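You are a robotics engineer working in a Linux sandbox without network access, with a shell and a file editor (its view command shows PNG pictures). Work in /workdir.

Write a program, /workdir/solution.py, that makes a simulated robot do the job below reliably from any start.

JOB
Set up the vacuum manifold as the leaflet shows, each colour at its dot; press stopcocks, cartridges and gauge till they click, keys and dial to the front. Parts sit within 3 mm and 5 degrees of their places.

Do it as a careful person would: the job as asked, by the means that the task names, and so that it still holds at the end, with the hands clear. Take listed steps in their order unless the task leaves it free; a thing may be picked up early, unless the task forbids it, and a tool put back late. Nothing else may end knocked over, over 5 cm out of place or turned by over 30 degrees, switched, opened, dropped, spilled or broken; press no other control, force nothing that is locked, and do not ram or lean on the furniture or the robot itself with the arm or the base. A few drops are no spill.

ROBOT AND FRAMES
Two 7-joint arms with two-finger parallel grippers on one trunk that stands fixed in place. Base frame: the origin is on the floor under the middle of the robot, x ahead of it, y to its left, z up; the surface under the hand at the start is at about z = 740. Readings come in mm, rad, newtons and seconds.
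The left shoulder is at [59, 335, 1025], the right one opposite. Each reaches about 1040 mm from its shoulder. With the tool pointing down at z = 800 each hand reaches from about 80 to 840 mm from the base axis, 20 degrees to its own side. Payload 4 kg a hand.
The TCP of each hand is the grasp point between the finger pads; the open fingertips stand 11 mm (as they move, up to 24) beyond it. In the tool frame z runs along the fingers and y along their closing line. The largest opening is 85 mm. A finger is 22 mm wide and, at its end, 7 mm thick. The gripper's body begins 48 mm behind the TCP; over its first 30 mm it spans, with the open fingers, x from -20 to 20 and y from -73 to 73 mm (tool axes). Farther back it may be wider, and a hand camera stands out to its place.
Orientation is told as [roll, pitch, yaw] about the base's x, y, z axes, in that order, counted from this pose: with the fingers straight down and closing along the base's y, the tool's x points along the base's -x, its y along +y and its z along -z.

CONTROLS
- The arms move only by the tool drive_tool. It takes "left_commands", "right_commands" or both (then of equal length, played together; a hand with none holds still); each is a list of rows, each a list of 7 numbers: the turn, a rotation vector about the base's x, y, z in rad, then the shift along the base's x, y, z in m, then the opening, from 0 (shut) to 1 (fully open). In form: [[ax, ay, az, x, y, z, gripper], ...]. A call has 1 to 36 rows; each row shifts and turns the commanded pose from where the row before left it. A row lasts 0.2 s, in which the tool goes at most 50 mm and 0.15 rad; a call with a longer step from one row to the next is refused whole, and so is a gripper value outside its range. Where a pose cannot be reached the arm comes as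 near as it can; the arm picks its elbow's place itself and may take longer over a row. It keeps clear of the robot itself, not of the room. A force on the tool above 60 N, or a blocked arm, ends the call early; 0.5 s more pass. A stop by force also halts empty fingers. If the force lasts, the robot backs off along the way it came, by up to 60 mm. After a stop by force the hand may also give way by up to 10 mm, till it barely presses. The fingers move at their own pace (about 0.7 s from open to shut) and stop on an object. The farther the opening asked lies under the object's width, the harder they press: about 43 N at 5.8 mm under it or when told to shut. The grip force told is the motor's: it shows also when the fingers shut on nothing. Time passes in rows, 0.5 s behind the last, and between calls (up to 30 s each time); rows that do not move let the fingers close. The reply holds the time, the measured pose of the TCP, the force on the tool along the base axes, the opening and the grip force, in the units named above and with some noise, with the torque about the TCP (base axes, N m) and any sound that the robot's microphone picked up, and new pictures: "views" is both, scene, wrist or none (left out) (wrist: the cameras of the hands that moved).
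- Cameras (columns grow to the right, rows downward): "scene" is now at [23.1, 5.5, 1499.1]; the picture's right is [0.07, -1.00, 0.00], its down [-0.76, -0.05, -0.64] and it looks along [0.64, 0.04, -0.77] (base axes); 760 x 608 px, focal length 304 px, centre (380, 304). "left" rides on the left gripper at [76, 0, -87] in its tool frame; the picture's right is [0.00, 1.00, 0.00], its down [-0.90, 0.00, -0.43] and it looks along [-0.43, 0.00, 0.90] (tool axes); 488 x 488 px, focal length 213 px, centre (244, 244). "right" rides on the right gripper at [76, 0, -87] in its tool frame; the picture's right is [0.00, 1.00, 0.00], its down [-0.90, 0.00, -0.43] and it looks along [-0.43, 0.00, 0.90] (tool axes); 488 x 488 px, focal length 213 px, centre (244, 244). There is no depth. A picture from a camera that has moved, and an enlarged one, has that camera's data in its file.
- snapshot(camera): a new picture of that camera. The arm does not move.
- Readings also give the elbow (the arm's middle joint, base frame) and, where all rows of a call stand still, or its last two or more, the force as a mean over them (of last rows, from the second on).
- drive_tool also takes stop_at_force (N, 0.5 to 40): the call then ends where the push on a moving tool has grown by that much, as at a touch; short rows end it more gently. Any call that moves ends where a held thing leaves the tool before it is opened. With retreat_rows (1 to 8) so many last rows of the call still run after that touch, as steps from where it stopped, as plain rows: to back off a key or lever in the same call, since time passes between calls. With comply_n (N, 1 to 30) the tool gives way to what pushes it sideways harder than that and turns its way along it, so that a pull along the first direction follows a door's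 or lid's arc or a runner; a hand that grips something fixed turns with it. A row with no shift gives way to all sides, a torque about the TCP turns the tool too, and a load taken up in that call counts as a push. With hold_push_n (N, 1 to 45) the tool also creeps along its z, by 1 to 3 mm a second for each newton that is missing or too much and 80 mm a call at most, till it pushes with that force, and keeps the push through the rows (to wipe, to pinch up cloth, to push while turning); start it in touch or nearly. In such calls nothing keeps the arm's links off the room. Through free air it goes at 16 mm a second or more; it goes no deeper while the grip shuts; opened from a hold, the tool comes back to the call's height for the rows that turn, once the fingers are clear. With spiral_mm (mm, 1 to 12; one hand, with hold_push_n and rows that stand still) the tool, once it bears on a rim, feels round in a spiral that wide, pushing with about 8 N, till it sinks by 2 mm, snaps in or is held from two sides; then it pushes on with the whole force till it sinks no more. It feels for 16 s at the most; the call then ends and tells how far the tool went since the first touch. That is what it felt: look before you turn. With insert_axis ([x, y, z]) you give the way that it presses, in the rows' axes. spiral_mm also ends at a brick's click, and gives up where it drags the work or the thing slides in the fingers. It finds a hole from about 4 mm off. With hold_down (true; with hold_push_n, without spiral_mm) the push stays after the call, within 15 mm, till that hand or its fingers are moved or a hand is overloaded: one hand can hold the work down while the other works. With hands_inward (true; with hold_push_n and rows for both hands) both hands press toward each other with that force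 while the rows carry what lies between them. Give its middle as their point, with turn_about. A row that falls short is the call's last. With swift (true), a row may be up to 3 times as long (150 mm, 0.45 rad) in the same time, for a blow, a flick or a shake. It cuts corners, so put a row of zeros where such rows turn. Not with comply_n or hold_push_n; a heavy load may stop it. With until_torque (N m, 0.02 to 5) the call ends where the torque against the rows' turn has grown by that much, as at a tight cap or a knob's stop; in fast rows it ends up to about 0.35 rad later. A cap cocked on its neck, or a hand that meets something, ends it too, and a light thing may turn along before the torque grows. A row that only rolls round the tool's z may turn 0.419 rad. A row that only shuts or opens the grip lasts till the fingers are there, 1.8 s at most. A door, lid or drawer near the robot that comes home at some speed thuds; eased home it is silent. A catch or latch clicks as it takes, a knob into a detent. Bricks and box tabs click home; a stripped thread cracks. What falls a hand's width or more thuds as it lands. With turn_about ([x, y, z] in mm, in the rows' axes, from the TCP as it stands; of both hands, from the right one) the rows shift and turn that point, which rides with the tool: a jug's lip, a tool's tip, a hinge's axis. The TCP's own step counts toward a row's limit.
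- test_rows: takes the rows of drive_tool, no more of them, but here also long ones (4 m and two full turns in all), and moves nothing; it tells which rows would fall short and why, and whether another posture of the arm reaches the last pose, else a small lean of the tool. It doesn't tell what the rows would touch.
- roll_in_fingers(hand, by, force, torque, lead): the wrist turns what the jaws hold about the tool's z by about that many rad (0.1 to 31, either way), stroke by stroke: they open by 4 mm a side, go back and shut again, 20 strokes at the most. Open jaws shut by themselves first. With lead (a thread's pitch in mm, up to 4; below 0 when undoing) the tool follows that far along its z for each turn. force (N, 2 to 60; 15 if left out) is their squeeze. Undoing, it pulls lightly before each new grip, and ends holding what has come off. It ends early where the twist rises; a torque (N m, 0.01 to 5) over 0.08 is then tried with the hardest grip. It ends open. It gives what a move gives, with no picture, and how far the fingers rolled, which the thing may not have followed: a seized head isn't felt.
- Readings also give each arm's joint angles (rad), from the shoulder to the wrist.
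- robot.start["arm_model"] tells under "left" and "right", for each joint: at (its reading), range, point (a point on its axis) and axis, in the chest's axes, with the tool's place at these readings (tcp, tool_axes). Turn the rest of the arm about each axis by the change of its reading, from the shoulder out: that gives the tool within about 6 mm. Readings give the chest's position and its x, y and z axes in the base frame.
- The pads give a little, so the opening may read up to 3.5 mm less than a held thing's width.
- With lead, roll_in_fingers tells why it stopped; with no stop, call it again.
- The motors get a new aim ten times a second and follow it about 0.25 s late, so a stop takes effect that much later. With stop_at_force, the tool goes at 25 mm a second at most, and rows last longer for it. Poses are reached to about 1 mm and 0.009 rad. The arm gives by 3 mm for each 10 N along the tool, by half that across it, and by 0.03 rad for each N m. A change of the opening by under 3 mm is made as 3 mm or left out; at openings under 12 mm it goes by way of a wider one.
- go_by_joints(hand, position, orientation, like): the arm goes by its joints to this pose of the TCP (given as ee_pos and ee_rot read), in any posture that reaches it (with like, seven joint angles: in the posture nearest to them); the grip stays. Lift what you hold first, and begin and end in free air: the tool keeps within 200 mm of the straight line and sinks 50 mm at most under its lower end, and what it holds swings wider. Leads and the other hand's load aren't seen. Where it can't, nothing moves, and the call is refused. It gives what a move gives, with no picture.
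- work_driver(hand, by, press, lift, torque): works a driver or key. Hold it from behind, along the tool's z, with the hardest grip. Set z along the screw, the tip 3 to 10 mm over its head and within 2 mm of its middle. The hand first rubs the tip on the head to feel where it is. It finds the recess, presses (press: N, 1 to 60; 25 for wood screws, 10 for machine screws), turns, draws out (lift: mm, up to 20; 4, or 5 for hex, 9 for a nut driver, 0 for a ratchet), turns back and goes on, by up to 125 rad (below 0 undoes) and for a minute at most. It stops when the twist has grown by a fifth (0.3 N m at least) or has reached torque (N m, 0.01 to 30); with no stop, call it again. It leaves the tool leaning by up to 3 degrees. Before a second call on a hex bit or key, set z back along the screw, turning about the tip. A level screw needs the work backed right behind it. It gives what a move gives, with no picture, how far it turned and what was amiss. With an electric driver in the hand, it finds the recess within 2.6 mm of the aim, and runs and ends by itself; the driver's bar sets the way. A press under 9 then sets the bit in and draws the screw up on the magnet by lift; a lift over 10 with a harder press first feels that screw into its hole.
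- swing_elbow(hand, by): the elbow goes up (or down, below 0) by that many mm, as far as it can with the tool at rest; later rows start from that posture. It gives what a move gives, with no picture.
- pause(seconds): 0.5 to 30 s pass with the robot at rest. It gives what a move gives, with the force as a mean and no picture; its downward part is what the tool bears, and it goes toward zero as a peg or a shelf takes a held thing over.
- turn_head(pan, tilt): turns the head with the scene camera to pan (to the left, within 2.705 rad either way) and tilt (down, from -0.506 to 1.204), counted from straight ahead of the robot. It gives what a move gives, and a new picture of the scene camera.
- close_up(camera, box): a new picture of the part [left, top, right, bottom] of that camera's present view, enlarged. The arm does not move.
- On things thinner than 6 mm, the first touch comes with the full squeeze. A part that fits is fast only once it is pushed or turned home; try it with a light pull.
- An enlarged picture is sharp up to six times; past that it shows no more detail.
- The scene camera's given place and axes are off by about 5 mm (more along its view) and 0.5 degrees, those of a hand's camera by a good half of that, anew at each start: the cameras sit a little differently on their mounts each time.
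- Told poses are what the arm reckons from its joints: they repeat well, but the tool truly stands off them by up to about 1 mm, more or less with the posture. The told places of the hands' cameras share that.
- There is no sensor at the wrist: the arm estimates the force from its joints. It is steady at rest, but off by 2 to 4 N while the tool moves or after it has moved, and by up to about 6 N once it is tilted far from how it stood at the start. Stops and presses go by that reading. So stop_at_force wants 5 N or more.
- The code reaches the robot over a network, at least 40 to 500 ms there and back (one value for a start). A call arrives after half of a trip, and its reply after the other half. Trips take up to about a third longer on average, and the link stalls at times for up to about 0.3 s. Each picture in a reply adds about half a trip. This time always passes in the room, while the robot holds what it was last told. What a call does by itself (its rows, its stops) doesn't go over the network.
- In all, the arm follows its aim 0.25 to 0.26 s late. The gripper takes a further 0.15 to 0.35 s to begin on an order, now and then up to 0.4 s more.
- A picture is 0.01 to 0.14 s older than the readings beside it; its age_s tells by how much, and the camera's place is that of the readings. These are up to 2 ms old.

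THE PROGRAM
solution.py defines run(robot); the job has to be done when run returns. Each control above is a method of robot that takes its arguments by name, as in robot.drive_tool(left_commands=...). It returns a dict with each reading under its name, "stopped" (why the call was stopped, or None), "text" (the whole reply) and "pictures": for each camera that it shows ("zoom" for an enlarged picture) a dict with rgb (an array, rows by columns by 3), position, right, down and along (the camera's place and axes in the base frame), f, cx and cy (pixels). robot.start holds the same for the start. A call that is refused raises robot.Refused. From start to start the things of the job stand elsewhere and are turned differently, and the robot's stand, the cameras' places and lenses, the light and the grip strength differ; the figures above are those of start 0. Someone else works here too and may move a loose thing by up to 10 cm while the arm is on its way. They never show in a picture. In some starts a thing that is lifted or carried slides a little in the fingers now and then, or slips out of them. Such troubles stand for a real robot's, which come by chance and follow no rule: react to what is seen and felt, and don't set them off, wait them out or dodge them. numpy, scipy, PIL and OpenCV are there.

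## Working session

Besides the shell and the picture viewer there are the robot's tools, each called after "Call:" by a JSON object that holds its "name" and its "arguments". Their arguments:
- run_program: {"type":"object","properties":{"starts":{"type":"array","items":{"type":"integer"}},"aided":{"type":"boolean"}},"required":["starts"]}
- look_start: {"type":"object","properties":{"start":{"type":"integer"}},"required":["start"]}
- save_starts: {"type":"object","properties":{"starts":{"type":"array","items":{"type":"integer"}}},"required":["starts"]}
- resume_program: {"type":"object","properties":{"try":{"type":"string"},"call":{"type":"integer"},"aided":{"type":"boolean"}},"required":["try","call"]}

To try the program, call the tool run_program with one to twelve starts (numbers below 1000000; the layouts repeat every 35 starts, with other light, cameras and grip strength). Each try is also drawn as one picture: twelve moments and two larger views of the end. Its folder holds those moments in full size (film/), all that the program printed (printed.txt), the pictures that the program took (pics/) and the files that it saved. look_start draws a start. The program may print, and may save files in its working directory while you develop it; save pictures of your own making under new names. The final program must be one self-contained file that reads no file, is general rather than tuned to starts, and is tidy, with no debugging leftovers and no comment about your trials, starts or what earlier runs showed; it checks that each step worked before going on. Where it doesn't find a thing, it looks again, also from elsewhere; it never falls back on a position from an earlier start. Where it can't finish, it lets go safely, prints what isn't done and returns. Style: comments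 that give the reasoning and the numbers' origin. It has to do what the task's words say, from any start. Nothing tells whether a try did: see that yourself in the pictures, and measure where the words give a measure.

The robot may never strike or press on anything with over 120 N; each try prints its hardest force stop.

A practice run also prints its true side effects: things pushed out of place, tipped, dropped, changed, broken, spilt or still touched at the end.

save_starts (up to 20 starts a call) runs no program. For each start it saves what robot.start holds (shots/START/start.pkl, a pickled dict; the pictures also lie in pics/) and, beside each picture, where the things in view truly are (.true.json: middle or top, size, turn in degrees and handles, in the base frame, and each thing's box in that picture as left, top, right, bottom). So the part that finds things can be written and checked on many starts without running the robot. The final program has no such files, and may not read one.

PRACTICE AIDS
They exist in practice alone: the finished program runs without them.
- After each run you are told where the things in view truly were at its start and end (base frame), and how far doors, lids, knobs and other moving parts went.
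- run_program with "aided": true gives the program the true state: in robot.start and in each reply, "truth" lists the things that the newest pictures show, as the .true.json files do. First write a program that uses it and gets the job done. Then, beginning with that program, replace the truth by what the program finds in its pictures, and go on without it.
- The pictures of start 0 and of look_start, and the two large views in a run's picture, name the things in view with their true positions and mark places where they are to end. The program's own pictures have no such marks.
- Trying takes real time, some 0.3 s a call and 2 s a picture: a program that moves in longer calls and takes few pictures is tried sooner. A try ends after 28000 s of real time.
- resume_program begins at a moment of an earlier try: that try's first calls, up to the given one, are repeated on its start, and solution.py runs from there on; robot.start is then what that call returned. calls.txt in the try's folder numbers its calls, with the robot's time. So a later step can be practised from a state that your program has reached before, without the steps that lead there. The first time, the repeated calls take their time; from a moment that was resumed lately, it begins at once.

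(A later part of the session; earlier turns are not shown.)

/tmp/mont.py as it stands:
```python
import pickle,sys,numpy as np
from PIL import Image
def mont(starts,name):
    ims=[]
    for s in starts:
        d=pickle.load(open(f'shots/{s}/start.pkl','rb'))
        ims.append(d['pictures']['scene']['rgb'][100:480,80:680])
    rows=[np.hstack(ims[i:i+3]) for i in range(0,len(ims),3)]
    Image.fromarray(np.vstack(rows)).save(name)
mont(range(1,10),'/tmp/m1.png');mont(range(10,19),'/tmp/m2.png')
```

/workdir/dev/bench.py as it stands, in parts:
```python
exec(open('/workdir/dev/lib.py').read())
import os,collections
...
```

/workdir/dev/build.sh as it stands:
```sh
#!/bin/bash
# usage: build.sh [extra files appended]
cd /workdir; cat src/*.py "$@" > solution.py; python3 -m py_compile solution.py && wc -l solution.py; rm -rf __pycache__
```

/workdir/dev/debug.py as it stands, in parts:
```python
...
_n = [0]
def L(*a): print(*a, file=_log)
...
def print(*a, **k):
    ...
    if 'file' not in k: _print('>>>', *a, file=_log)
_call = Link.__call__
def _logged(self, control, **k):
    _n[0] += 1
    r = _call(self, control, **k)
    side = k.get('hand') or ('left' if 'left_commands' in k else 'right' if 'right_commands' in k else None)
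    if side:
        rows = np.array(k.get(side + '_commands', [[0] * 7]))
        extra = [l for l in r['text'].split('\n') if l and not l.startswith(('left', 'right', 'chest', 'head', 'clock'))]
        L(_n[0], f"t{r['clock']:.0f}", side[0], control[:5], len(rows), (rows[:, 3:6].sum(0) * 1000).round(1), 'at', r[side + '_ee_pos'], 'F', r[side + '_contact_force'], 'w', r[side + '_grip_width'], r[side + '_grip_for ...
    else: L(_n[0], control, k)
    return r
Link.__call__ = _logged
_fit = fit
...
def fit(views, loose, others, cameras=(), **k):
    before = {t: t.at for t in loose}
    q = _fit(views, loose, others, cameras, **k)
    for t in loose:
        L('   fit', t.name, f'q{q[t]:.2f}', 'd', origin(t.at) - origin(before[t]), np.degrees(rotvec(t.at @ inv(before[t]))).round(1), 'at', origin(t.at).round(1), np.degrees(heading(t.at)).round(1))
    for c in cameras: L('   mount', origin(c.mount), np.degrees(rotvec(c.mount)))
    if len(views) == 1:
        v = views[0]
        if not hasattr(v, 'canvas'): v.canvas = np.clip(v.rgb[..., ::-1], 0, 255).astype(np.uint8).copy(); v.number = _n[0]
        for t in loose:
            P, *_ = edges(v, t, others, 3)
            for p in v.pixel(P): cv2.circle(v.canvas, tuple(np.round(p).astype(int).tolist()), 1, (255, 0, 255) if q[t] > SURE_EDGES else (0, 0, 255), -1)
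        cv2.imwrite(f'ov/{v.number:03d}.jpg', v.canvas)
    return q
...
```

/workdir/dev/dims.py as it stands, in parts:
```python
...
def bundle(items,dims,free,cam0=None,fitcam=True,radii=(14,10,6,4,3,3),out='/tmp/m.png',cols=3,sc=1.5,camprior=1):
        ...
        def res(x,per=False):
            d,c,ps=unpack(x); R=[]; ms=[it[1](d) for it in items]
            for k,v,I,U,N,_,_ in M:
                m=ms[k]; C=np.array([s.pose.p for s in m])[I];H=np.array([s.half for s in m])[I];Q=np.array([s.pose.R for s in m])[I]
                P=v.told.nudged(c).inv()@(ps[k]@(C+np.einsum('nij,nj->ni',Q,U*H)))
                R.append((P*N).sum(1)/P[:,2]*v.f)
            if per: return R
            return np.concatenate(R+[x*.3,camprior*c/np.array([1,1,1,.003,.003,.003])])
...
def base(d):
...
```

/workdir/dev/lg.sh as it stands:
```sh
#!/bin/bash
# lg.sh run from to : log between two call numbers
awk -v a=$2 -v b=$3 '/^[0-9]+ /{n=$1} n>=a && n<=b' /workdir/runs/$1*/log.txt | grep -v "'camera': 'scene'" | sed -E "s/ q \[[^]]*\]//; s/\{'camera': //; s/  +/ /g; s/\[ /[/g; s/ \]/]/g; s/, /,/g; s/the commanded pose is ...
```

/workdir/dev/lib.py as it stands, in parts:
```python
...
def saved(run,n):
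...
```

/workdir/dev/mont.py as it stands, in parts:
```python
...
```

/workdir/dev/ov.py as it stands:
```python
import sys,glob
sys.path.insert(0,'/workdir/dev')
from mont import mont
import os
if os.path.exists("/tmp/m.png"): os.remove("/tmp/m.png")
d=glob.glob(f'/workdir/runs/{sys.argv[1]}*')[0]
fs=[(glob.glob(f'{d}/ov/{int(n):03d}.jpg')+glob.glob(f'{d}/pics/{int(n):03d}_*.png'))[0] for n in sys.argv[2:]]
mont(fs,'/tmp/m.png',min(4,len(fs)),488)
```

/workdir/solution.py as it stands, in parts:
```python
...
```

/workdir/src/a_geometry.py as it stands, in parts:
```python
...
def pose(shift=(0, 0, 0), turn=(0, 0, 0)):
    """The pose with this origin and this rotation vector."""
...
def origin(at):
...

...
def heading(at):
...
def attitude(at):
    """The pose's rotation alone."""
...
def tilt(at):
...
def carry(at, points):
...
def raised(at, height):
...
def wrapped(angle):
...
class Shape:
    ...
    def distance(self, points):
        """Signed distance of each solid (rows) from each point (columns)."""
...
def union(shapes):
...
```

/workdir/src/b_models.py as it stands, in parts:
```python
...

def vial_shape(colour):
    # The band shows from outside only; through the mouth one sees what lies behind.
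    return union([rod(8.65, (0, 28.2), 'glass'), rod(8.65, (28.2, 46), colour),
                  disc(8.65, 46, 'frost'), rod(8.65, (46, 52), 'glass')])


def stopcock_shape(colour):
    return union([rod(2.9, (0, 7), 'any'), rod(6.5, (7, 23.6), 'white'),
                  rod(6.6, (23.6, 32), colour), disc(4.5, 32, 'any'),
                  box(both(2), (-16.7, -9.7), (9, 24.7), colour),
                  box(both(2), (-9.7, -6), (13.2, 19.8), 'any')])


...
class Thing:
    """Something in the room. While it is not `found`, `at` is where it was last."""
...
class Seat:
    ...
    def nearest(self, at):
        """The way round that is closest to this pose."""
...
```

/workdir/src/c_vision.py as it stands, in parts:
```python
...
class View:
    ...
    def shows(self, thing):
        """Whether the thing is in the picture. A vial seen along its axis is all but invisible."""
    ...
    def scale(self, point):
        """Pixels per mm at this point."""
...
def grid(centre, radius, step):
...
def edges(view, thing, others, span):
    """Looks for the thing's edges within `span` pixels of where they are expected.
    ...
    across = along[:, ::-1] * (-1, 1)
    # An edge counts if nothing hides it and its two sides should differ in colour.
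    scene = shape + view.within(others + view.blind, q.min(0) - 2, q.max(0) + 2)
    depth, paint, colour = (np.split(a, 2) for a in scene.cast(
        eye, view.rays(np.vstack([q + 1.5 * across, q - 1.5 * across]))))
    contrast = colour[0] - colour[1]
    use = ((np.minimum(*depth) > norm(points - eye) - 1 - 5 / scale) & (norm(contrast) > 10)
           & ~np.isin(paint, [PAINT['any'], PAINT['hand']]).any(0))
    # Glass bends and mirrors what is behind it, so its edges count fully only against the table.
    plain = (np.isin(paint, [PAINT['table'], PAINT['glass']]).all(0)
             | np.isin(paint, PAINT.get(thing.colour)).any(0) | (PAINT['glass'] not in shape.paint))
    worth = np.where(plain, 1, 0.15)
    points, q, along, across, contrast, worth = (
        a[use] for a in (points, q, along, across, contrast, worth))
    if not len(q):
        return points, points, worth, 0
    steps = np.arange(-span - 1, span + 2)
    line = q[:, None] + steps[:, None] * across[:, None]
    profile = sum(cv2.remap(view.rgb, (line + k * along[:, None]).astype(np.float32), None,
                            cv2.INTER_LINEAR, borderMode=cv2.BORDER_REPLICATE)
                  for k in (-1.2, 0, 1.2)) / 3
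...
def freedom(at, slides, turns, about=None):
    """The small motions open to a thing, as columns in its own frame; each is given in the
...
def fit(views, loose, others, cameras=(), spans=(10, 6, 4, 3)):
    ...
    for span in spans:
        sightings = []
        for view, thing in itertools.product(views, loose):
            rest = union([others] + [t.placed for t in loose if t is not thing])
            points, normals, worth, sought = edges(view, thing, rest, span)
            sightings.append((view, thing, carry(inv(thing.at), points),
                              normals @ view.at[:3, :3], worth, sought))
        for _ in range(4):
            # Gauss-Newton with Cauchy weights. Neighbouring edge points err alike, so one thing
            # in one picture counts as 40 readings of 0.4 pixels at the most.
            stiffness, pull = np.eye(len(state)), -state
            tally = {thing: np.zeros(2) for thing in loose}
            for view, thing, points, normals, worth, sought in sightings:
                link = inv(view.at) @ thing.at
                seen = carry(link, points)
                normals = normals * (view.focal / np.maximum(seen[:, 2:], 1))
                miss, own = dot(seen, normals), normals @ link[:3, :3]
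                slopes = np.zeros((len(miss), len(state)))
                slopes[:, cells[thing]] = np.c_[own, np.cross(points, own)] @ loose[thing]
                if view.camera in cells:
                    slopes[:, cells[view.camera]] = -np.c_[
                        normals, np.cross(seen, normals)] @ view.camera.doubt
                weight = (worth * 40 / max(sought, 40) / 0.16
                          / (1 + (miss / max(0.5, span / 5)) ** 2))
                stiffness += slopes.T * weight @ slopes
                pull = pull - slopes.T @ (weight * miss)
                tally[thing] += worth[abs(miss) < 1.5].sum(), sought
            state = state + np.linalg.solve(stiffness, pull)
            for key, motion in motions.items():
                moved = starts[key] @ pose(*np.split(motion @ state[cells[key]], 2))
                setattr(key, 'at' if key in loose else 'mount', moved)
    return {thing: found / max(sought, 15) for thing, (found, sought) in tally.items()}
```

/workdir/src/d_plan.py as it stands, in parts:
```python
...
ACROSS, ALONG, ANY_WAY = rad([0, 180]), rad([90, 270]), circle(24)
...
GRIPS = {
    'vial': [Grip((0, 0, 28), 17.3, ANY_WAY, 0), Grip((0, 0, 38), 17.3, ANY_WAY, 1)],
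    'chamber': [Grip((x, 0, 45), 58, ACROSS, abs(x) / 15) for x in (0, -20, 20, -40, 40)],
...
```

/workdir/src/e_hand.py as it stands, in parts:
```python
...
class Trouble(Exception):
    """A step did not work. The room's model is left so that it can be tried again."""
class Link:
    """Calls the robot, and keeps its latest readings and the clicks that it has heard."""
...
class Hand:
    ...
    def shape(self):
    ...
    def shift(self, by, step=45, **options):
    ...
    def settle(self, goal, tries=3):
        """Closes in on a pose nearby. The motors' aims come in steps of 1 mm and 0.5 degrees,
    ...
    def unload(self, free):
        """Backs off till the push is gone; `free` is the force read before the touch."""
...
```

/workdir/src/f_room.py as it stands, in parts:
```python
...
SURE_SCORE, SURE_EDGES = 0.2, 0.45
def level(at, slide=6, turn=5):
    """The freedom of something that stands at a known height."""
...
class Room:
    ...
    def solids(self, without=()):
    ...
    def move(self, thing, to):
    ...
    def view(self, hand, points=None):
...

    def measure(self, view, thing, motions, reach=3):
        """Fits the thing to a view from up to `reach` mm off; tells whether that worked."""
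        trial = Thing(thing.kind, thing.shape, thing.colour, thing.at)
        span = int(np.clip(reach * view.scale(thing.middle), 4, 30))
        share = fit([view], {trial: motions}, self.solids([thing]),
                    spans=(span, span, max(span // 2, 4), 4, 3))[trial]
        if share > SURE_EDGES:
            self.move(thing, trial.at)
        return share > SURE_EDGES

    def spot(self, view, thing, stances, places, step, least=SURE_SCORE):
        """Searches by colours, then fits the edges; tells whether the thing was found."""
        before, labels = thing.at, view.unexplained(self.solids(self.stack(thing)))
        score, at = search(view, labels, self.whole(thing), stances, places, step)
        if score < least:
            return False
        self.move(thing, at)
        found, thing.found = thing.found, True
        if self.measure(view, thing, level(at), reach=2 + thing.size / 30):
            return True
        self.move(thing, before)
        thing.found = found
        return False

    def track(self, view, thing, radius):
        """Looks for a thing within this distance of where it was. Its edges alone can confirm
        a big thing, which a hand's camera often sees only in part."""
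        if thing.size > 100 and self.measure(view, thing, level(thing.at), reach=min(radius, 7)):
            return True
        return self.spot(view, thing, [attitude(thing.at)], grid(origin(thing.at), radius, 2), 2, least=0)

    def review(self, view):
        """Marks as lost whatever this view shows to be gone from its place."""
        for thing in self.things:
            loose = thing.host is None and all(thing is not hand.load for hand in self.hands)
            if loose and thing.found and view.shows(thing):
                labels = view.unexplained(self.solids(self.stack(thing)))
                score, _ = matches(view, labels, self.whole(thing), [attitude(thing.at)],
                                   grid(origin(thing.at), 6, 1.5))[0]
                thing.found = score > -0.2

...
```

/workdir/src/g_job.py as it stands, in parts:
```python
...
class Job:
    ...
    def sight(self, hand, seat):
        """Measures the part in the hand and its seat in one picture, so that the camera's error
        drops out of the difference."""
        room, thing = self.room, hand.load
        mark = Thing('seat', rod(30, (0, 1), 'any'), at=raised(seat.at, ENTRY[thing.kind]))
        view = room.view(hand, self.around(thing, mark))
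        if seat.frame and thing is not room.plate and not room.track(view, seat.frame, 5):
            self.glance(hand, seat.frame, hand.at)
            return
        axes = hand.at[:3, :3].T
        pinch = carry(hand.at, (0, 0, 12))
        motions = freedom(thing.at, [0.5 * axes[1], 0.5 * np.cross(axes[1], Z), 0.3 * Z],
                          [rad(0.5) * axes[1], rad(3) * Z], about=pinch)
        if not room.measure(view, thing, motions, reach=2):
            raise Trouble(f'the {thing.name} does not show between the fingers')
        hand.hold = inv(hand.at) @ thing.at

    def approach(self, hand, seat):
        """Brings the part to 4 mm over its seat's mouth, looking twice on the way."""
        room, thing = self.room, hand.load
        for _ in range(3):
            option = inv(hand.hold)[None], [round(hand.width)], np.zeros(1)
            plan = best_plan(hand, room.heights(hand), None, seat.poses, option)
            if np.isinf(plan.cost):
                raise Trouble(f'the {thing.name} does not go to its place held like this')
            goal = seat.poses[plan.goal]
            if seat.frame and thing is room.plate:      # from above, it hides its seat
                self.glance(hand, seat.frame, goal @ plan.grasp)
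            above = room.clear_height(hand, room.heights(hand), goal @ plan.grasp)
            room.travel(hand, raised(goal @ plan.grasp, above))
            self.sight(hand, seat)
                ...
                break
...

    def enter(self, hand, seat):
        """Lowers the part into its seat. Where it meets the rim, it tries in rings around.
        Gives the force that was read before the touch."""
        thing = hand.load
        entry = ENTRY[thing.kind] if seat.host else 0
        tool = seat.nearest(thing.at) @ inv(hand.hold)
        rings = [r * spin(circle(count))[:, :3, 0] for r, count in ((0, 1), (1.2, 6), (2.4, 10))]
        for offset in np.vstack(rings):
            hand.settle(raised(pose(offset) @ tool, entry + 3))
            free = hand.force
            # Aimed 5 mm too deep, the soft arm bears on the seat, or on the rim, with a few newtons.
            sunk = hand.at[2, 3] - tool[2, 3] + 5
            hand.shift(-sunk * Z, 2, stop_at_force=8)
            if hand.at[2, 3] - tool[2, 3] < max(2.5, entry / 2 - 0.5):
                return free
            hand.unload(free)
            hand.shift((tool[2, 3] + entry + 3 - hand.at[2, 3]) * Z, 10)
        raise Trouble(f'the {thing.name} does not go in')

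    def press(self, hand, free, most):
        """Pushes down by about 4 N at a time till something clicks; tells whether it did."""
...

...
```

View /tmp/m.png

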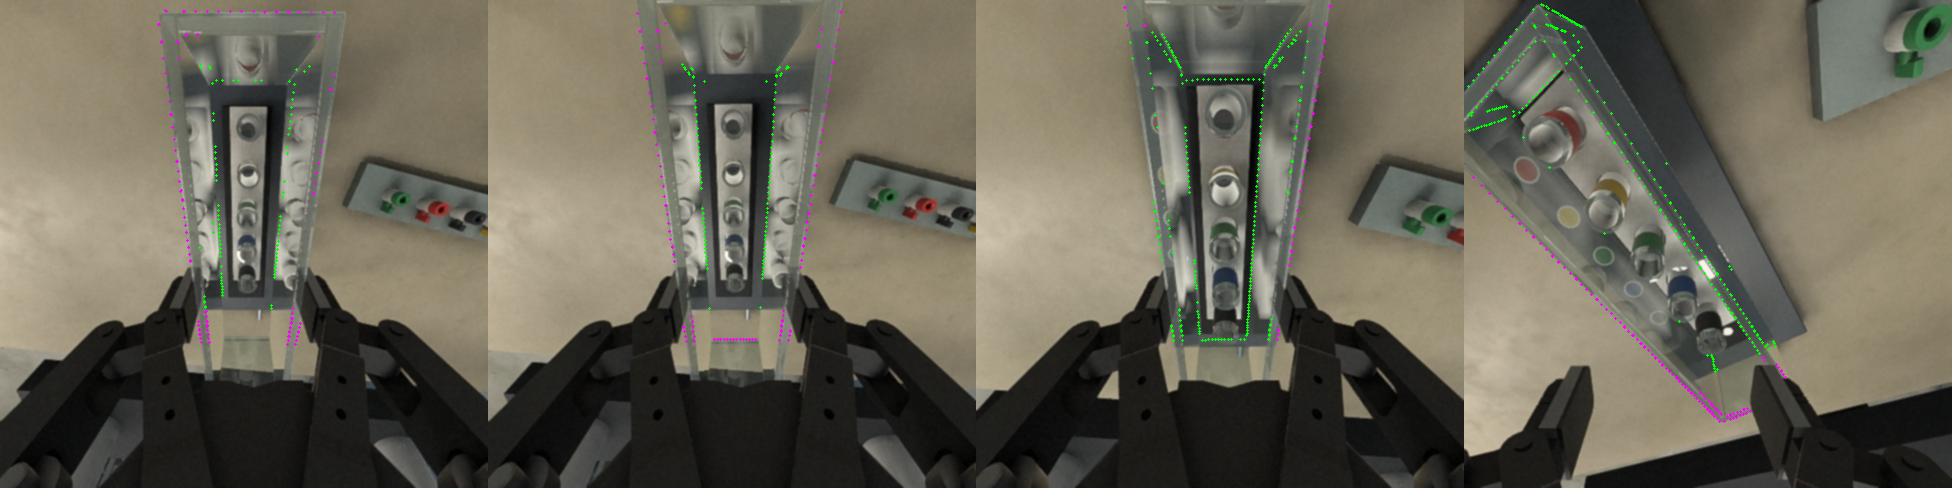

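```bash
cd /workdir; python3 - <<'E'
p='src/f_room.py'; s=open(p).read()
a=s.index("    def measure(self"); b=s.index("    def spot(self")
s=s[:a]+'''    def trial(self, view, thing, motions, reach):
        """(share of edges found, pose) of a fit that starts up to `reach` mm off."""
        copy = Thing(thing.kind, thing.shape, thing.colour, thing.at)
        span = int(np.clip(reach * view.scale(thing.middle), 4, 30))
        shares = fit([view], {copy: motions}, self.solids([thing]),
                     spans=(span, span, max(span // 2, 4), 4, 3))
        return shares[copy], copy.at

    def measure(self, view, thing, motions, reach=3):
        """Moves the thing to where it fits the view; tells whether it does."""
        share, at = self.trial(view, thing, motions, reach)
        if share > SURE_EDGES:
            self.move(thing, at)
        return share > SURE_EDGES

'''+s[b:]
open(p,'w').write(s)

p='src/g_job.py'; s=open(p).read()
a=s.index("        axes = hand.at[:3, :3].T"); b=s.index("    def approach")
s=s[:a]+'''        self.follow(hand, view)

    def follow(self, hand, view):
        """Measures the part in the hand. It may have slid along the pads or swung about their
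        closing line; as depth shows poorly, that is believed only if it fits clearly better."""
        thing = hand.load
        x, y, z = hand.at[:3, :3].T
        pinch, axis = carry(hand.at, (0, 0, 12)), thing.at[:3, 2]
        (share, at), (slid_share, slid) = (self.room.trial(view, thing, freedom(
            thing.at, [slide * x, 0.4 * y, slide * z], [rad(swing) * y, rad(3) * axis], pinch), reach)
            for slide, swing, reach in ((0.4, 0.5, 2), (4, 6, 7)))
        if max(share, slid_share) > SURE_EDGES:
            thing.at = slid if slid_share > share + 0.08 else at
            hand.hold = inv(hand.at) @ thing.at

'''+s[b:]
a=s.index("    def enter"); b=s.index("    def press")
s=s[:a]+'''    def enter(self, hand, seat):
        """Lowers the part into its seat; where it catches on the rim, the hand feels round.
        Gives the force that was read before the touch."""
        thing = hand.load
        entry = ENTRY[thing.kind] if seat.host else 0
        tool = seat.nearest(thing.at) @ inv(hand.hold)
        hand.settle(raised(tool, entry + 3))
        free = hand.force
        # Aimed 5 mm too deep, the soft arm bears on the seat, or on the rim, with a few newtons.
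        hand.shift((tool[2, 3] - 5 - hand.at[2, 3]) * Z, 2, stop_at_force=8)
        seated = tool[2, 3] + max(2, entry / 2 - 1)
        if seat.host and hand.at[2, 3] > seated:
            hand.shift((0, 0, 0), hold_push_n=10, spiral_mm=4, insert_axis=[0, 0, -1])
            if hand.at[2, 3] > seated:
                hand.unload(free)
                hand.shift((entry + 5) * Z, 10)
                raise Trouble(f'the {thing.name} does not go in')
        return free

'''+s[b:]
open(p,'w').write(s)

p='dev/debug.py'; s=open(p).read()
s=s.replace("    else: L(_n[0], control, k)\n","    else: L(_n[0], control, k)\n    if 'truth' in r and r.get('pictures'): _truth[:] = [r['truth']]\n")
s=s.replace("_call = Link.__call__\n","""_call = Link.__call__
_truth = []
def _true(t):
    if not _truth: return ''
    things = _truth[0].get('things', _truth[0]) if isinstance(_truth[0], dict) else _truth[0]
    for u in things:
        w = u['name'].split()
        if w[-1] == t.kind and (t.colour is None or w[0] == t.colour):
            e = t.middle - u['centre']
            return f"| err {e.round(1)} yaw {0 if t.kind in ROUND else np.degrees(wrapped(heading(t.at) - rad(u['yaw']))):.0f} tilt {np.degrees(tilt(t.at)):.0f}/{u['tilt']}"
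    return ''
""")
s=s.replace("np.degrees(heading(t.at)).round(1))\n    for c","np.degrees(heading(t.at)).round(1), _true(t))\n    for c")
s=s.replace("origin(t.at) - origin(before[t]), np","(origin(t.at) - origin(before[t])).round(1), np")
open(p,'w').write(s)
E
dev/build.sh dev/debug.py
```

```text
1638 solution.py
```

Call:
{"name": "run_program", "arguments": {"starts": [0], "aided": true}}

```text
start 0: the program ran to its end; ended at 240 s after 131 calls; force stops 0; side effects: none; picture: runs/018_start0/film.png
truly, at the start (base frame, mm): manifold base middle [551.0, 89.0, 759.0], turned -172.0 degrees; red catch vial middle [768.0, -178.0, 766.0], turned -8.0 degrees; yellow catch vial middle [843.0, 216.0, 766.0], turned -2.0 degrees; green catch vial middle [815.0, -82.0, 766.0], turned -72.0 degrees; blue catch vial middle [746.0, 172.0, 766.0], turned -84.0 degrees; black catch vial middle [768.0, 107.0, 766.0], turned 121.0 degrees; glass chamber middle [534.0, 310.0, 775.0], turned -118.0 degrees; manifold top plate middle [776.0, 379.0, 754.0], turned 77.0 degrees; red luer stopcock middle [602.0, -95.0, 765.0], turned -95.0 degrees; red silica cartridge middle [697.0, -345.0, 780.0], turned -94.0 degrees; yellow luer stopcock middle [595.0, -179.0, 765.0], turned -95.0 degrees; yellow silica cartridge middle [702.0, -261.0, 780.0], turned -94.0 degrees; green luer stopcock middle [606.0, -54.0, 765.0], turned -95.0 degrees; green silica cartridge middle [705.0, -219.0, 780.0], turned -94.0 degrees; blue luer stopcock middle [592.0, -221.0, 765.0], turned -95.0 degrees; blue silica cartridge middle [707.0, -177.0, 780.0], turned -94.0 degrees
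truly, at the end (base frame, mm): manifold base middle [551.0, 89.0, 759.0], turned -172.0 degrees; red catch vial middle [648.0, 103.0, 787.0], turned 36.0 degrees; yellow catch vial middle [843.0, 216.0, 766.0], turned -2.0 degrees; green catch vial middle [815.0, -82.0, 766.0], turned -72.0 degrees; blue catch vial middle [547.0, 88.0, 787.0], turned -176.0 degrees; black catch vial middle [513.0, 83.0, 787.0], turned 166.0 degrees; glass chamber middle [534.0, 310.0, 775.0], turned -118.0 degrees; manifold top plate middle [776.0, 379.0, 754.0], turned 77.0 degrees; red luer stopcock middle [602.0, -95.0, 765.0], turned -95.0 degrees; red silica cartridge middle [697.0, -345.0, 780.0], turned -94.0 degrees; yellow luer stopcock middle [595.0, -179.0, 765.0], turned -95.0 degrees; yellow silica cartridge middle [702.0, -261.0, 780.0], turned -94.0 degrees; green luer stopcock middle [606.0, -54.0, 765.0], turned -95.0 degrees; green silica cartridge middle [705.0, -219.0, 780.0], turned -94.0 degrees; blue luer stopcock middle [592.0, -221.0, 765.0], turned -95.0 degrees; blue silica cartridge middle [707.0, -177.0, 780.0], turned -94.0 degrees
blue vial clicked False
blue vial [-0.8  0.5 -0.2] [ 0.2 -0.1  4.8] 0.2
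red vial clicked False
red vial [-0.  -0.2 -0.1] [-0.1 -0.5  3.8] 0.5
black vial clicked False
the black vial does not show in its place
the black vial is not where it was
the black vial is not where it was
the black vial is not where it was
moved: base
moved: base
gave up on the black vial
```

```bash
cd /workdir; dev/lg.sh 018 28 131 | grep -v "drive\|swing" | cut -c1-150 | sed -n '1,22p;50,200p' | head -100
```

```text
28 snapshot 'left'}
 search blue vial 121 0.55 [747.2 171.8 740.]
 fit blue vial q0.97 d [-0.7 -0.3 0.] [0. 0. -7.3] at [746.5 171.5 740.] -10.1 | err [0.5 -0.5 0.] yaw 0 tilt 0/0
== plan blue vial cpu20
 plan left cost 0.2 width 17.3 lean 15 direct
30 close_up 'left','box': [165,179,327,341]}
38 close_up 'left','box': [167,192,329,354]}
 fit blue vial q0.72 d [0.2 -0.3 0.] [0. 0. -6.4] at [746.8 171.2 740.] -16.5 | err [0.8 -0.8 -1.] yaw 0 tilt 0/0
== approach left cpu20
41 close_up 'left','box': [167,189,329,351]}
 fit base q0.88 d [-0.6 -1. 0.] [0. 0. 0.2] at [561. 88.5 740.] -171.7 | err [0.1 -1.9 0.5] yaw 0 tilt 0/0
 fit blue vial q0.74 d [0.8 -0.2 0.2] [0. -0. -2.5] at [549.4 87.5 793.9] -114.5 | err [0.4 -2.5 -0.1] yaw 0 tilt 0/0
 fit blue vial q0.01 d [-0.5 -13.9 -0.9] [2.4 -0. 0.] at [548.1 73.8 792.8] -112.0 | err [-0.9 -17.3 -1.2] yaw 0 tilt 2/0
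44 close_up 'left','box': [166,189,328,351]}
 fit base q0.87 d [-0.1 0.1 0.] [0. 0. 0.] at [560.9 88.6 740.] -171.6 | err [0. -1.9 0.5] yaw 0 tilt 0/0
 fit blue vial q0.66 d [-0. 0. 0.4] [-0. -0. -1.] at [547.2 85.6 783.2] -112.7 | err [0.2 -2.3 0.2] yaw 0 tilt 0/0
 fit blue vial q0.05 d [1. -16.4 5.2] [-4.9 -0.2 0.7] at [548.2 69.2 788.] -111.0 | err [1.2 -16.6 4.9] yaw 0 tilt 5/0
== enter left cpu21
>>> blue vial clicked False
== check left blue vial cpu21
50 close_up 'left','box': [237,115,399,277]}
 fit base q0.63 d [0.3 0.3 0.] [0. 0. -0.2] at [561.3 88.9 740.] -171.8 | err [0.4 -1.5 0.5] yaw 0 tilt 0/0
 fit base q0.77 d [-0.2 0. 0.] [0. 0. -0.] at [561.6 90.1 740.] -172.0 | err [0.7 -0.3 0.5] yaw 0 tilt 0/0
 fit red vial q0.58 d [0. -0.2 -0.1] [-0. -0.5 3.8] at [649. 102.2 760.9] 11.8 | err [0.7 -0.8 -0.1] yaw 0 tilt 1/0
>>> red vial [-0. -0.2 -0.1] [-0.1 -0.5 3.8] 0.5
== install black vial cpu23
== pick black vial cpu23
== plan black vial cpu23
 plan left cost 1.1 width 17.3 lean 15 direct
77 snapshot 'left'}
 search black vial 121 0.44 [769.6 105.7 740.]
 fit black vial q0.99 d [-0.7 -0. 0.] [0. 0. 6.9] at [768.9 105.7 740.] -2.5 | err [0.9 -1.3 0.] yaw 0 tilt 0/0
== plan black vial cpu23
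 plan left cost 1.1 width 17.3 lean 15 direct
79 close_up 'left','box': [168,179,330,341]}
85 close_up 'left','box': [168,193,330,355]}
 fit black vial q0.62 d [0.3 -0.1 0.] [0. -0. -2.9] at [769.1 105.4 740.] -5.4 | err [1.1 -1.6 -0.] yaw 0 tilt 0/0
== approach left cpu23
88 close_up 'left','box': [166,189,328,351]}
 fit base q0.88 d [-1.1 -0.4 0.] [0. 0. 0.4] at [560.5 89.7 740.] -171.6 | err [-0.4 -0.8 0.5] yaw 0 tilt 0/0
 fit black vial q0.61 d [-0.4 -0.5 0.1] [-0.2 0.3 -0.1] at [514. 82.6 794.8] 38.1 | err [1.1 -0.1 -0.2] yaw 0 tilt 0/1
 fit black vial q0.18 d [14.4 8.9 33.1] [-1.2 2.5 -3.7] at [528.8 92.1 827.8] 34.5 | err [16.9 9.7 32.8] yaw 0 tilt 3/1
91 close_up 'left','box': [166,190,328,352]}
 fit base q0.77 d [0.2 0.1 0.] [0. 0. -0.] at [560.7 89.8 740.] -171.6 | err [-0.2 -0.7 0.5] yaw 0 tilt 0/0
 fit black vial q0.64 d [-0. 0.3 -0.2] [-0. 0. 0.] at [513.4 83.4 783.3] 38.2 | err [0.5 -0.6 0.3] yaw 0 tilt 0/0
 fit black vial q0.01 d [51.5 27.1 43.] [0.7 -1.5 1.1] at [564.9 110.2 826.5] 39.2 | err [51.4 25.9 43.5] yaw 0 tilt 1/0
== enter left cpu24
>>> black vial clicked False
== check left black vial cpu24
97 close_up 'left','box': [126,118,288,280]}
 fit base q0.58 d [0.5 -0.2 0.] [0. 0. 0.] at [561.1 89.6 740.] -171.5 | err [0.2 -0.9 0.5] yaw 0 tilt 0/0
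 fit black vial q0.39 d [0.3 -0.6 1.6] [0.4 0.8 4.6] at [514.2 82. 762.6] 43.1 | err [1.5 -1.2 1.6] yaw 0 tilt 1/0
>>> the black vial does not show in its place
== pick black vial cpu24
== plan black vial cpu24
 plan left cost 0.0 width 17.3 lean 0 direct
99 snapshot 'left'}
 search black vial 121 0.05 [502.9 81.5 761.]
 fit black vial q0.33 d [0.7 5.6 0.] [0. 0. 0.] at [503.6 87.1 761.] 38.5 | err [-9.4 4.1 -0.] yaw 0 tilt 0/0
101 snapshot 'left'}
 search black vial 121 0.04 [512.9 84.5 761.]
 fit black vial q0.60 d [0.8 -2.7 0.] [0. 0. -0.1] at [513.6 81.9 761.] 38.4 | err [0.6 -1.1 -0.] yaw 0 tilt 0/0
== plan black vial cpu24
 plan left cost 0.0 width 17.3 lean 0 direct
103 close_up 'left','box': [167,162,329,324]}
 search black vial 29 0.06 [511.6 83.9 761.]
 fit black vial q0.28 d [0.6 -0.8 0.] [0. 0. 0.] at [512.3 83.1 761.] 38.4 | err [-0.7 0.1 -0.] yaw 0 tilt 0/0
>>> the black vial is not where it was
== pick black vial cpu25
== plan black vial cpu25
 plan left cost 0.0 width 17.3 lean 0 direct
105 snapshot 'left'}
 search black vial 121 0.04 [503.6 82.9 761.]
 fit black vial q0.40 d [-0.2 3.9 0.] [0. 0. 0.] at [503.4 86.7 761.] 38.4 | err [-9.6 3.7 -0.] yaw 0 tilt 0/0
107 snapshot 'left'}
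 search black vial 121 0.04 [510.6 84.9 761.]
 fit black vial q0.54 d [3.4 -2.7 0.] [0. 0. -0.9] at [514.1 82.2 761.] 37.4 | err [1.1 -0.8 -0.] yaw 0 tilt 0/0
== plan black vial cpu25
 plan left cost 0.4 width 17.3 lean 0 direct
109 close_up 'left','box': [165,161,327,323]}
 search black vial 29 0.06 [511.1 82.2 761.]
 fit black vial q0.37 d [0.7 0.2 0.] [0. 0. -0.1] at [511.8 82.4 761.] 37.4 | err [-1.2 -0.6 -0.] yaw 0 tilt 0/0
>>> the black vial is not where it was
== pick black vial cpu25
== plan black vial cpu25
 plan left cost 0.4 width 17.3 lean 0 direct
111 snapshot 'left'}
 search black vial 121 0.03 [516.1 70.2 761.]
 fit black vial q0.38 d [5.8 0.8 0.] [0. 0. -0.] at [521.9 71. 761.] 37.4 | err [8.9 -12. -0.] yaw 0 tilt 0/0
113 snapshot 'left'}
 search black vial 121 0.04 [511.1 87.2 761.]
 fit black vial q0.47 d [1.7 -1.9 0.] [0. 0. 6.9] at [512.8 85.3 761.] 44.4 | err [-0.2 2.3 -0.] yaw 0 tilt 0/0
== plan black vial cpu26
 plan left cost 0.0 width 17.3 lean 0 direct
115 close_up 'left','box': [166,161,328,323]}
 search black vial 29 0.05 [509.8 83.3 761.]
 fit black vial q0.37 d [0.5 -0.6 0.] [0. 0. -3.] at [510.2 82.7 761.] 41.4 | err [-2.8 -0.3 -0.] yaw 0 tilt 0/0
>>> the black vial is not where it was
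== pick black vial cpu26
== plan black vial cpu26
```

```bash
cd /workdir; python3 dev/ov.py 018 97 101 103 91
```

```text
(no output)
```

View /tmp/m.png

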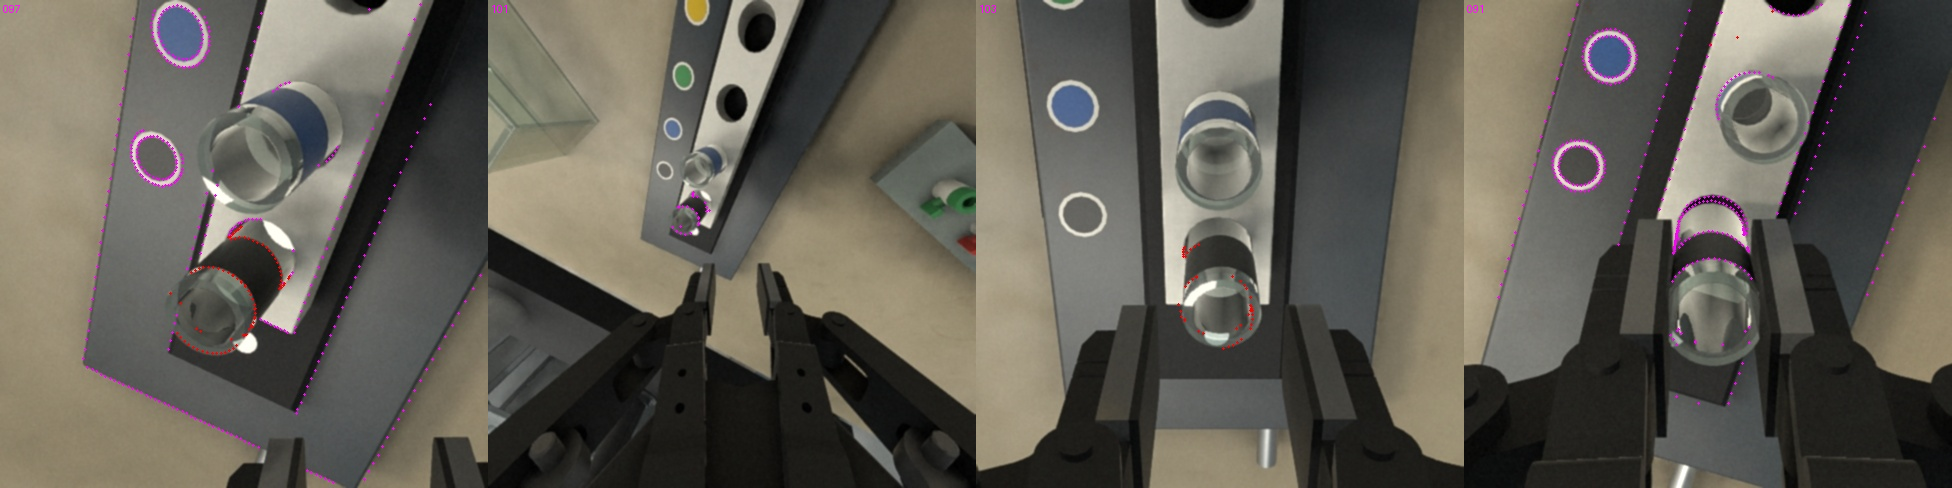

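```bash
cd /workdir; python3 - <<'E'
p='src/b_models.py'; s=open(p).read()
a=s.index("def vial_shape"); b=s.index("def stopcock_shape")
s=s[:a]+'''def vial_shape(colour):
    # The thick round glass scatters what is behind it, so it looks frosted.
    return union([rod(8.65, (0, 28.2), 'frost'), rod(8.65, (28.2, 46), colour),
                  rod(8.65, (46, 52), 'frost')])


'''+s[b:]
open(p,'w').write(s)
p='src/c_vision.py'; s=open(p).read()
s=s.replace("""    # Glass bends and mirrors what is behind it, so its edges count fully only against the table.
    plain = (np.isin(paint, [PAINT['table'], PAINT['glass']]).all(0)
             | np.isin(paint, PAINT.get(thing.colour)).any(0) | (PAINT['glass'] not in shape.paint))
    worth = np.where(plain, 1, 0.15)
""","""    # Glass bends and mirrors what is behind it: of such things only a band's edges, and a flat
    # pane's against the table, are quite as modelled.
    plain = (np.isin(paint, PAINT.get(thing.colour)).any(0)
             | np.isin(paint, [PAINT['table'], PAINT['glass']]).all(0))
    worth = np.where(plain | (thing.kind not in ('vial', 'chamber')), 1, 0.15)
""")
s=s.replace("""            # Gauss-Newton with Cauchy weights. Neighbouring edge points err alike, so one thing
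            # in one picture counts as 40 readings of 0.4 pixels at the most.""","""            # Gauss-Newton with Cauchy weights. Neighbouring edge points err alike, so one thing
            # in one picture counts as 40 readings at the most, each good to a sixth of the span.""")
s=s.replace("""                weight = (worth * 40 / max(sought, 40) / 0.16
                          / (1 + (miss / max(0.5, span / 5)) ** 2))
""","""                weight = worth * 40 / max(sought, 40) / ((span / 6) ** 2 + miss ** 2)
""")
open(p,'w').write(s)
E
python3 dev/bench.py 014 26 282 2 2>&1 | sed 's/np.float64//g' | grep -A1 vial;  python3 dev/bench.py 018 26 116 1 2>&1 | sed 's/np.float64//g' | grep -A1 vial
cat > /tmp/a.py <<'E'
exec(open('/workdir/dev/lib.py').read())
for run,n,name,h in (('018',41,'blue vial',0),('018',44,'blue vial',0),('018',88,'black vial',0),('018',91,'black vial',0),('016',217,'chamber',0),('016',214,'chamber',0),('014',263,'chamber',0),('014',266,'chamber',0),('014',284,'plate',0)):
    v,room=saved(run,n); t=room.by[name]; a=t.at; T=room.tools[h]
    x,y,z=T[:3,:3].T; pinch=carry(T,(0,0,12)); out=[]
    for off in ((0,0,0),(0,0,3),(0,0,-4),(3,0,0),(0,5,0),(-2,-6,3)):
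        t.at=pose(pinch+off[0]*x+off[2]*z)@pose(turn=rad(off[1])*y)@pose(-pinch)@a
        r=[room.trial(v,t,freedom(t.at,[s*x,.4*y,s*z],[rad(w)*y,rad(3)*t.at[:3,2]],pinch),re) for s,w,re in ((.4,.5,2),(4,6,7))]
        e=inv(a)@r[1][1]
        out.append(f"{r[0][0]:.2f}/{r[1][0]:.2f} {origin(e).round(1)} {np.degrees(tilt(e)):.1f}")
    print(run,n,name,' | '.join(out).replace('  ',' ').replace('[ ','['))
E
python3 /tmp/a.py
```

```text
('vial', 0) 21 score [0.12 0.3  0.66 0.8  0.81] q [0.8  0.88 0.93 0.97 0.97] err [1.5 2.7 4.1]
       [((0.12), (0.87), 33, 'blue'), ((0.2), (0.96), 134, 'black'), ((0.3), (0.92), 152, 'black')]
('vial', 1) 15 score [-0.38 -0.38 -0.38  0.    0.04] q [0.   0.   0.   0.18 0.46]
       [((0.04), (0.46), 28, 'blue'), ((0.01), (0.05), 109, 'red'), ((-0.02), (0.04), 46, 'black')]
('vial in', 0) 17 score [0.   0.19 0.32 0.44 0.46] q [0.29 0.73 0.89 0.97 1.  ] err [0.8 2.  4.8]
       [((0.06), (0.29), 266, 'black'), ((0.31), (0.6), 238, 'green'), ((0.0), (0.92), 197, 'blue')]
('vial', 0) 8 score [0.14 0.36 0.57 0.68 0.77] q [0.89 0.89 0.95 0.97 0.98] err [0.8 2.3 4.6]
       [((0.14), (0.89), 38, 'blue'), ((0.45), (0.89), 60, 'red'), ((0.47), (0.91), 85, 'black')]
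('vial', 1) 5 score [-0.39 -0.38 -0.09  0.01  0.02] q [0.   0.   0.   0.02 0.04]
       [((0.02), (0.0), 85, 'black'), ((-0.01), (0.0), 28, 'yellow'), ((-0.09), (0.04), 53, 'red')]
('vial in', 0) 22 score [0.02 0.03 0.15 0.46 0.55] q [0.14 0.22 0.9  0.98 0.99] err [ 1.3 11.  19.7]
       [((0.04), (0.14), 97, 'black'), ((0.07), (0.16), 103, 'black'), ((0.05), (0.23), 113, 'black')]
018 41 blue vial 0.90/0.91 [0.9 1.3 5.9] 0.9 | 0.34/0.93 [0.9 1.3 5.8] 0.8 | 0.59/0.90 [4.4 2.5 3.5] 7.3 | 0.25/0.94 [1. 1.3 5.9] 0.9 | 0.45/0.91 [0.9 1.3 5.9] 0.8 | 0.53/0.91 [0.9 1.3 5.8] 0.8
018 44 blue vial 0.84/0.94 [0.9 0.5 5.5] 0.8 | 0.30/0.88 [0.4 0.3 2.8] 0.2 | 0.53/0.86 [4.2 1.8 3.3] 7.1 | 0.26/0.92 [0.9 0.5 5.6] 0.8 | 0.56/0.85 [4.2 1.8 3. ] 7.2 | 0.44/0.83 [0.8 0.4 4.5] 0.7
018 88 black vial 0.82/0.97 [0.6 -0.4 6. ] 1.2 | 0.19/0.97 [0.6 -0.4 6. ] 1.2 | 0.29/0.97 [0.6 -0.4 6. ] 1.2 | 0.30/0.97 [0.6 -0.4 6. ] 1.2 | 0.53/0.97 [0.6 -0.4 6. ] 1.2 | 0.27/0.97 [0.6 -0.4 6. ] 1.2
018 91 black vial 0.78/0.95 [1.3 0. 5.4] 0.9 | 0.79/0.95 [1.3 0. 5.4] 0.9 | 0.31/0.95 [1.3 0. 5.5] 0.9 | 0.19/0.95 [1.3 0. 5.5] 0.9 | 0.59/0.95 [1.3 0. 5.4] 0.9 | 0.42/0.95 [1.3 0. 5.4] 0.9
016 217 chamber 0.30/0.66 [-0.9 -0.2 -6.1] 0.0 | 0.40/0.65 [-0.9 -0.2 -6.2] 0.0 | 0.17/0.50 [-5.9 0.2 -4.9] 3.3 | 0.43/0.64 [-4.7 -0.2 -6.4] 0.1 | 0.26/0.49 [-5.8 0.1 -5.1] 2.9 | 0.31/0.53 [2.2 -0.2 -6.5] 0.2
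016 214 chamber 0.95/0.94 [0.1 0.4 -0.4] 0.3 | 0.88/0.94 [0.1 0.4 -0.5] 0.3 | 0.48/0.94 [0.1 0.4 -0.4] 0.3 | 0.95/0.95 [-3.9 0.4 -0.4] 0.3 | 0.52/0.95 [-3.9 0.4 -0.4] 0.3 | 0.32/0.94 [0.1 0.4 -0.5] 0.3
014 263 chamber 0.58/0.58 [-0.8 -0.1 -0.1] 0.5 | 0.52/0.58 [-0.8 -0.1 -0.1] 0.5 | 0.41/0.58 [-1.8 -0.1 0.2] 0.3 | 0.58/0.61 [-4. -0.1 0.3] 0.2 | 0.40/0.58 [-0.7 -0.1 -0.1] 0.5 | 0.19/0.49 [4.7 -0.1 -0. ] 0.4
014 266 chamber 0.65/0.65 [-0.6 0.1 0.4] 0.3 | 0.59/0.65 [-0.6 0.1 0.4] 0.3 | 0.16/0.69 [-3.1 0.1 0.4] 0.3 | 0.69/0.70 [-3.2 0.1 0.4] 0.2 | 0.18/0.65 [-0.6 0.1 0.4] 0.3 | 0.30/0.35 [8.5 0.1 -2.2] 9.4
014 284 plate 0.87/0.87 [0.5 0.8 -0.5] 0.3 | 0.85/0.87 [0.5 0.8 -0.5] 0.3 | 0.23/0.87 [0.4 0.8 -0.5] 0.3 | 0.43/0.87 [0.4 0.8 -0.5] 0.3 | 0.36/0.87 [0.5 0.8 -0.5] 0.3 | 0.38/0.87 [0.5 0.8 -0.5] 0.3
```

```bash
cd /workdir; cat > dev/dimfit.py <<'E'
exec(open('/workdir/dev/lib.py').read())
from scipy.optimize import least_squares
def dimfit(items, make, p0, yaw=False):
    """items: (view, room, thing); make(params, colour) -> shape. Alternates pose fits and a size step."""
    p=np.array(p0,float)
    for it in range(4):
        S=[]
        for v,room,t in items:
            t.shape=make(p,t.colour); a=t.at
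            q,t.at=room.trial(v,t,level(t.at,3,5 if yaw else .01),1.2)
            P,N,w,_=edges(v,t,room.solids([t]),4)
            # which solid and where on it
            loc=carry(inv(t.at),P); d=abs(t.shape.distance(loc)); k=d.argmin(0)
            u=np.einsum('nij,ni->nj',t.shape.at[k,:3,:3],loc-origin(t.shape.at[k]))/t.shape.half[k]
            S.append((v,t,k,u,N,w,P,q))
        def res(x):
            out=[]
            for i,(v,t,k,u,N,w,P,q) in enumerate(S):
                sh=make(x[:len(p)],t.colour); loc=np.einsum('nij,nj->ni',sh.at[k,:3,:3],u*sh.half[k])+origin(sh.at[k])
                Q=carry(t.at,loc)+(*x[len(p)+2*i:len(p)+2*i+2],0)
                out.append(dot(Q-origin(v.at),N)*np.sqrt(w/max(len(w),40)*40))
            return np.r_[np.concatenate(out),(x[:len(p)]-p0)*.1]
        r=least_squares(res,np.r_[p,np.zeros(2*len(S))],loss='cauchy',f_scale=.2); p=r.x[:len(p)]
        print(p.round(2),'q',np.round([s[-1] for s in S],2).mean().round(2),len(S))
    return p
E
cat > /tmp/a.py <<'E'
exec(open('/workdir/dev/dimfit.py').read())
import os
def items(runs):
    out=[]
    for run,hi in runs:
        for f in sorted(glob.glob(f'/workdir/runs/{run}*/ov/*.pkl')):
            n=int(os.path.basename(f)[:3])
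            if not 26<n<hi: continue
            v,room=saved(run,n)
            for t in room.vials:
                if t.known and v.shows(t) and v.scale(t.middle)>3 and (t.host or t.at[2,3]<740.1) and room.trial(v,t,level(t.at,2,.01),2)[0]>.7: out.append((v,room,t))
    return out
I=items([('016',208),('018',100)])
mk=lambda p,c: union([rod(p[3],(0,p[1]),'frost'),rod(p[0],(p[1],p[2]),c),rod(p[3],(p[2],52),'frost')])
dimfit(I,mk,[8.65,28.2,46,8.65])
for n in (97,101,103):
    v,room=saved('018',n); t=room.by['black vial']; t.at=room.base.at@pose((STATION['black'],0,21)); q,at=room.trial(v,t,level(t.at,1,1),2); print(n,q,origin(at)-origin(t.at))
E
python3 /tmp/a.py
```

```text
[ 8.97 27.97 45.7   8.96] q 0.81 20
[ 9.11 27.86 45.63  9.08] q 0.92 20
[ 9.1  27.84 45.63  9.09] q 0.92 20
[ 9.11 27.87 45.65  9.09] q 0.92 20
97 0.6965076242006887 [ 0.58 -0.93  0.  ]
101 0.7762619372442019 [-0.27 -0.61  0.  ]
103 0.7360824742268041 [ 0.15 -0.61  0.  ]
```

```bash
cd /workdir; python3 - <<'E'
p='src/b_models.py'; s=open(p).read()
s=s.replace('''    return union([rod(8.65, (0, 28.2), 'frost'), rod(8.65, (28.2, 46), colour),
                  rod(8.65, (46, 52), 'frost')])''','''    return union([rod(9, (0, 27.9), 'frost'), rod(9.1, (27.9, 45.7), colour), rod(9, (45.7, 52), 'frost')])''')
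open(p,'w').write(s)
p='src/d_plan.py'; s=open(p).read()
s=s.replace("17.3, ANY_WAY","18, ANY_WAY")
open(p,'w').write(s)
p='src/f_room.py'; s=open(p).read()
a=s.index("    def track(self"); b=s.index("    def review(self")
s=s[:a]+'''    def track(self, view, thing, radius):
        """Looks for a thing within this distance of where it was: by its edges alone, which
        also works where it shows only in part, and failing that by its colours first."""
        share, at = self.trial(view, thing, level(thing.at), min(radius, 3 + thing.size / 60))
        if share > SURE_EDGES + 0.15:
            self.move(thing, at)
            return True
        return (self.spot(view, thing, [attitude(thing.at)], grid(origin(thing.at), radius, 2), 2, least=0.1)
                or self.measure(view, thing, level(thing.at)))

'''+s[b:]
open(p,'w').write(s)
E
dev/build.sh dev/debug.py
```

```text
1640 solution.py
```

Call:
{"name": "run_program", "arguments": {"starts": [0], "aided": true}}

```text
start 0: the program ran to its end; ended at 485 s after 252 calls; force stops 0; side effects: vm cock green is still touched; picture: runs/019_start0/film.png
truly, at the start (base frame, mm): manifold base middle [551.0, 89.0, 759.0], turned -172.0 degrees; red catch vial middle [768.0, -178.0, 766.0], turned -8.0 degrees; yellow catch vial middle [843.0, 216.0, 766.0], turned -2.0 degrees; green catch vial middle [815.0, -82.0, 766.0], turned -72.0 degrees; blue catch vial middle [746.0, 172.0, 766.0], turned -84.0 degrees; black catch vial middle [768.0, 107.0, 766.0], turned 121.0 degrees; glass chamber middle [534.0, 310.0, 775.0], turned -118.0 degrees; manifold top plate middle [776.0, 379.0, 754.0], turned 77.0 degrees; red luer stopcock middle [602.0, -95.0, 765.0], turned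 -95.0 degrees; red silica cartridge middle [697.0, -345.0, 780.0], turned -94.0 degrees; yellow luer stopcock middle [595.0, -179.0, 765.0], turned -95.0 degrees; yellow silica cartridge middle [702.0, -261.0, 780.0], turned -94.0 degrees; green luer stopcock middle [606.0, -54.0, 765.0], turned -95.0 degrees; green silica cartridge middle [705.0, -219.0, 780.0], turned -94.0 degrees; blue luer stopcock middle [592.0, -221.0, 765.0], turned -95.0 degrees; blue silica cartridge middle [707.0, -177.0, 780.0], turned -94.0 degrees
truly, at the end (base frame, mm): manifold base middle [551.0, 89.0, 759.0], turned -172.0 degrees; blue catch vial middle [547.0, 88.0, 787.0], turned 2.0 degrees; black catch vial middle [513.0, 83.0, 787.0], turned 160.0 degrees; glass chamber middle [561.0, 90.0, 789.0], turned -172.0 degrees; manifold top plate middle [560.0, 91.0, 833.0], turned -172.0 degrees; red luer stopcock middle [602.0, -95.0, 765.0], turned -95.0 degrees; red silica cartridge middle [697.0, -345.0, 780.0], turned -94.0 degrees; yellow luer stopcock middle [595.0, -179.0, 765.0], turned -95.0 degrees; yellow silica cartridge middle [702.0, -261.0, 780.0], turned -94.0 degrees; green luer stopcock middle [376.0, 557.0, 978.0], turned -54.0 degrees; green silica cartridge middle [705.0, -219.0, 780.0], turned -94.0 degrees; blue luer stopcock middle [592.0, -221.0, 765.0], turned -95.0 degrees; blue silica cartridge middle [707.0, -177.0, 780.0], turned -94.0 degrees; black luer stopcock middle [599.0, -137.0, 765.0], turned -95.0 degrees; black silica cartridge middle [700.0, -303.0, 780.0], turned -94.0 degrees; vacuum gauge middle [593.0, -265.0, 780.0], turned -95.0 degrees
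blue vial clicked False
blue vial [0.3 0.1 0.6] [ 0.  -0.3 -0. ] 0.3
red vial clicked False
red vial [-0.  -0.2  0.6] [ 0.1 -0.1  0. ] 0.1
black vial clicked False
black vial [-0.4 -0.1  0.9] [0.6 0.1 0. ] 0.6
green vial clicked False
green vial [-0.6  0.1  0.5] [-0.1 -0.1  0. ] 0.1
yellow vial clicked False
yellow vial [ 0.  -0.3  0.3] [ 0.3 -0.1 -0. ] 0.3
chamber clicked False
chamber [-0.3 -0.1  1.3] [-0.6  0.5 -0.3] 0.9
plate clicked False
plate [-0.4 -0.5 -1.1] [-0.9 -0.2  0. ] 1.0
the green stopcock does not go in
the green stopcock does not go in
the green stopcock does not go in
the green stopcock does not go in
the green stopcock does not go in
the green stopcock does not go in
gave up on the green stopcock
```

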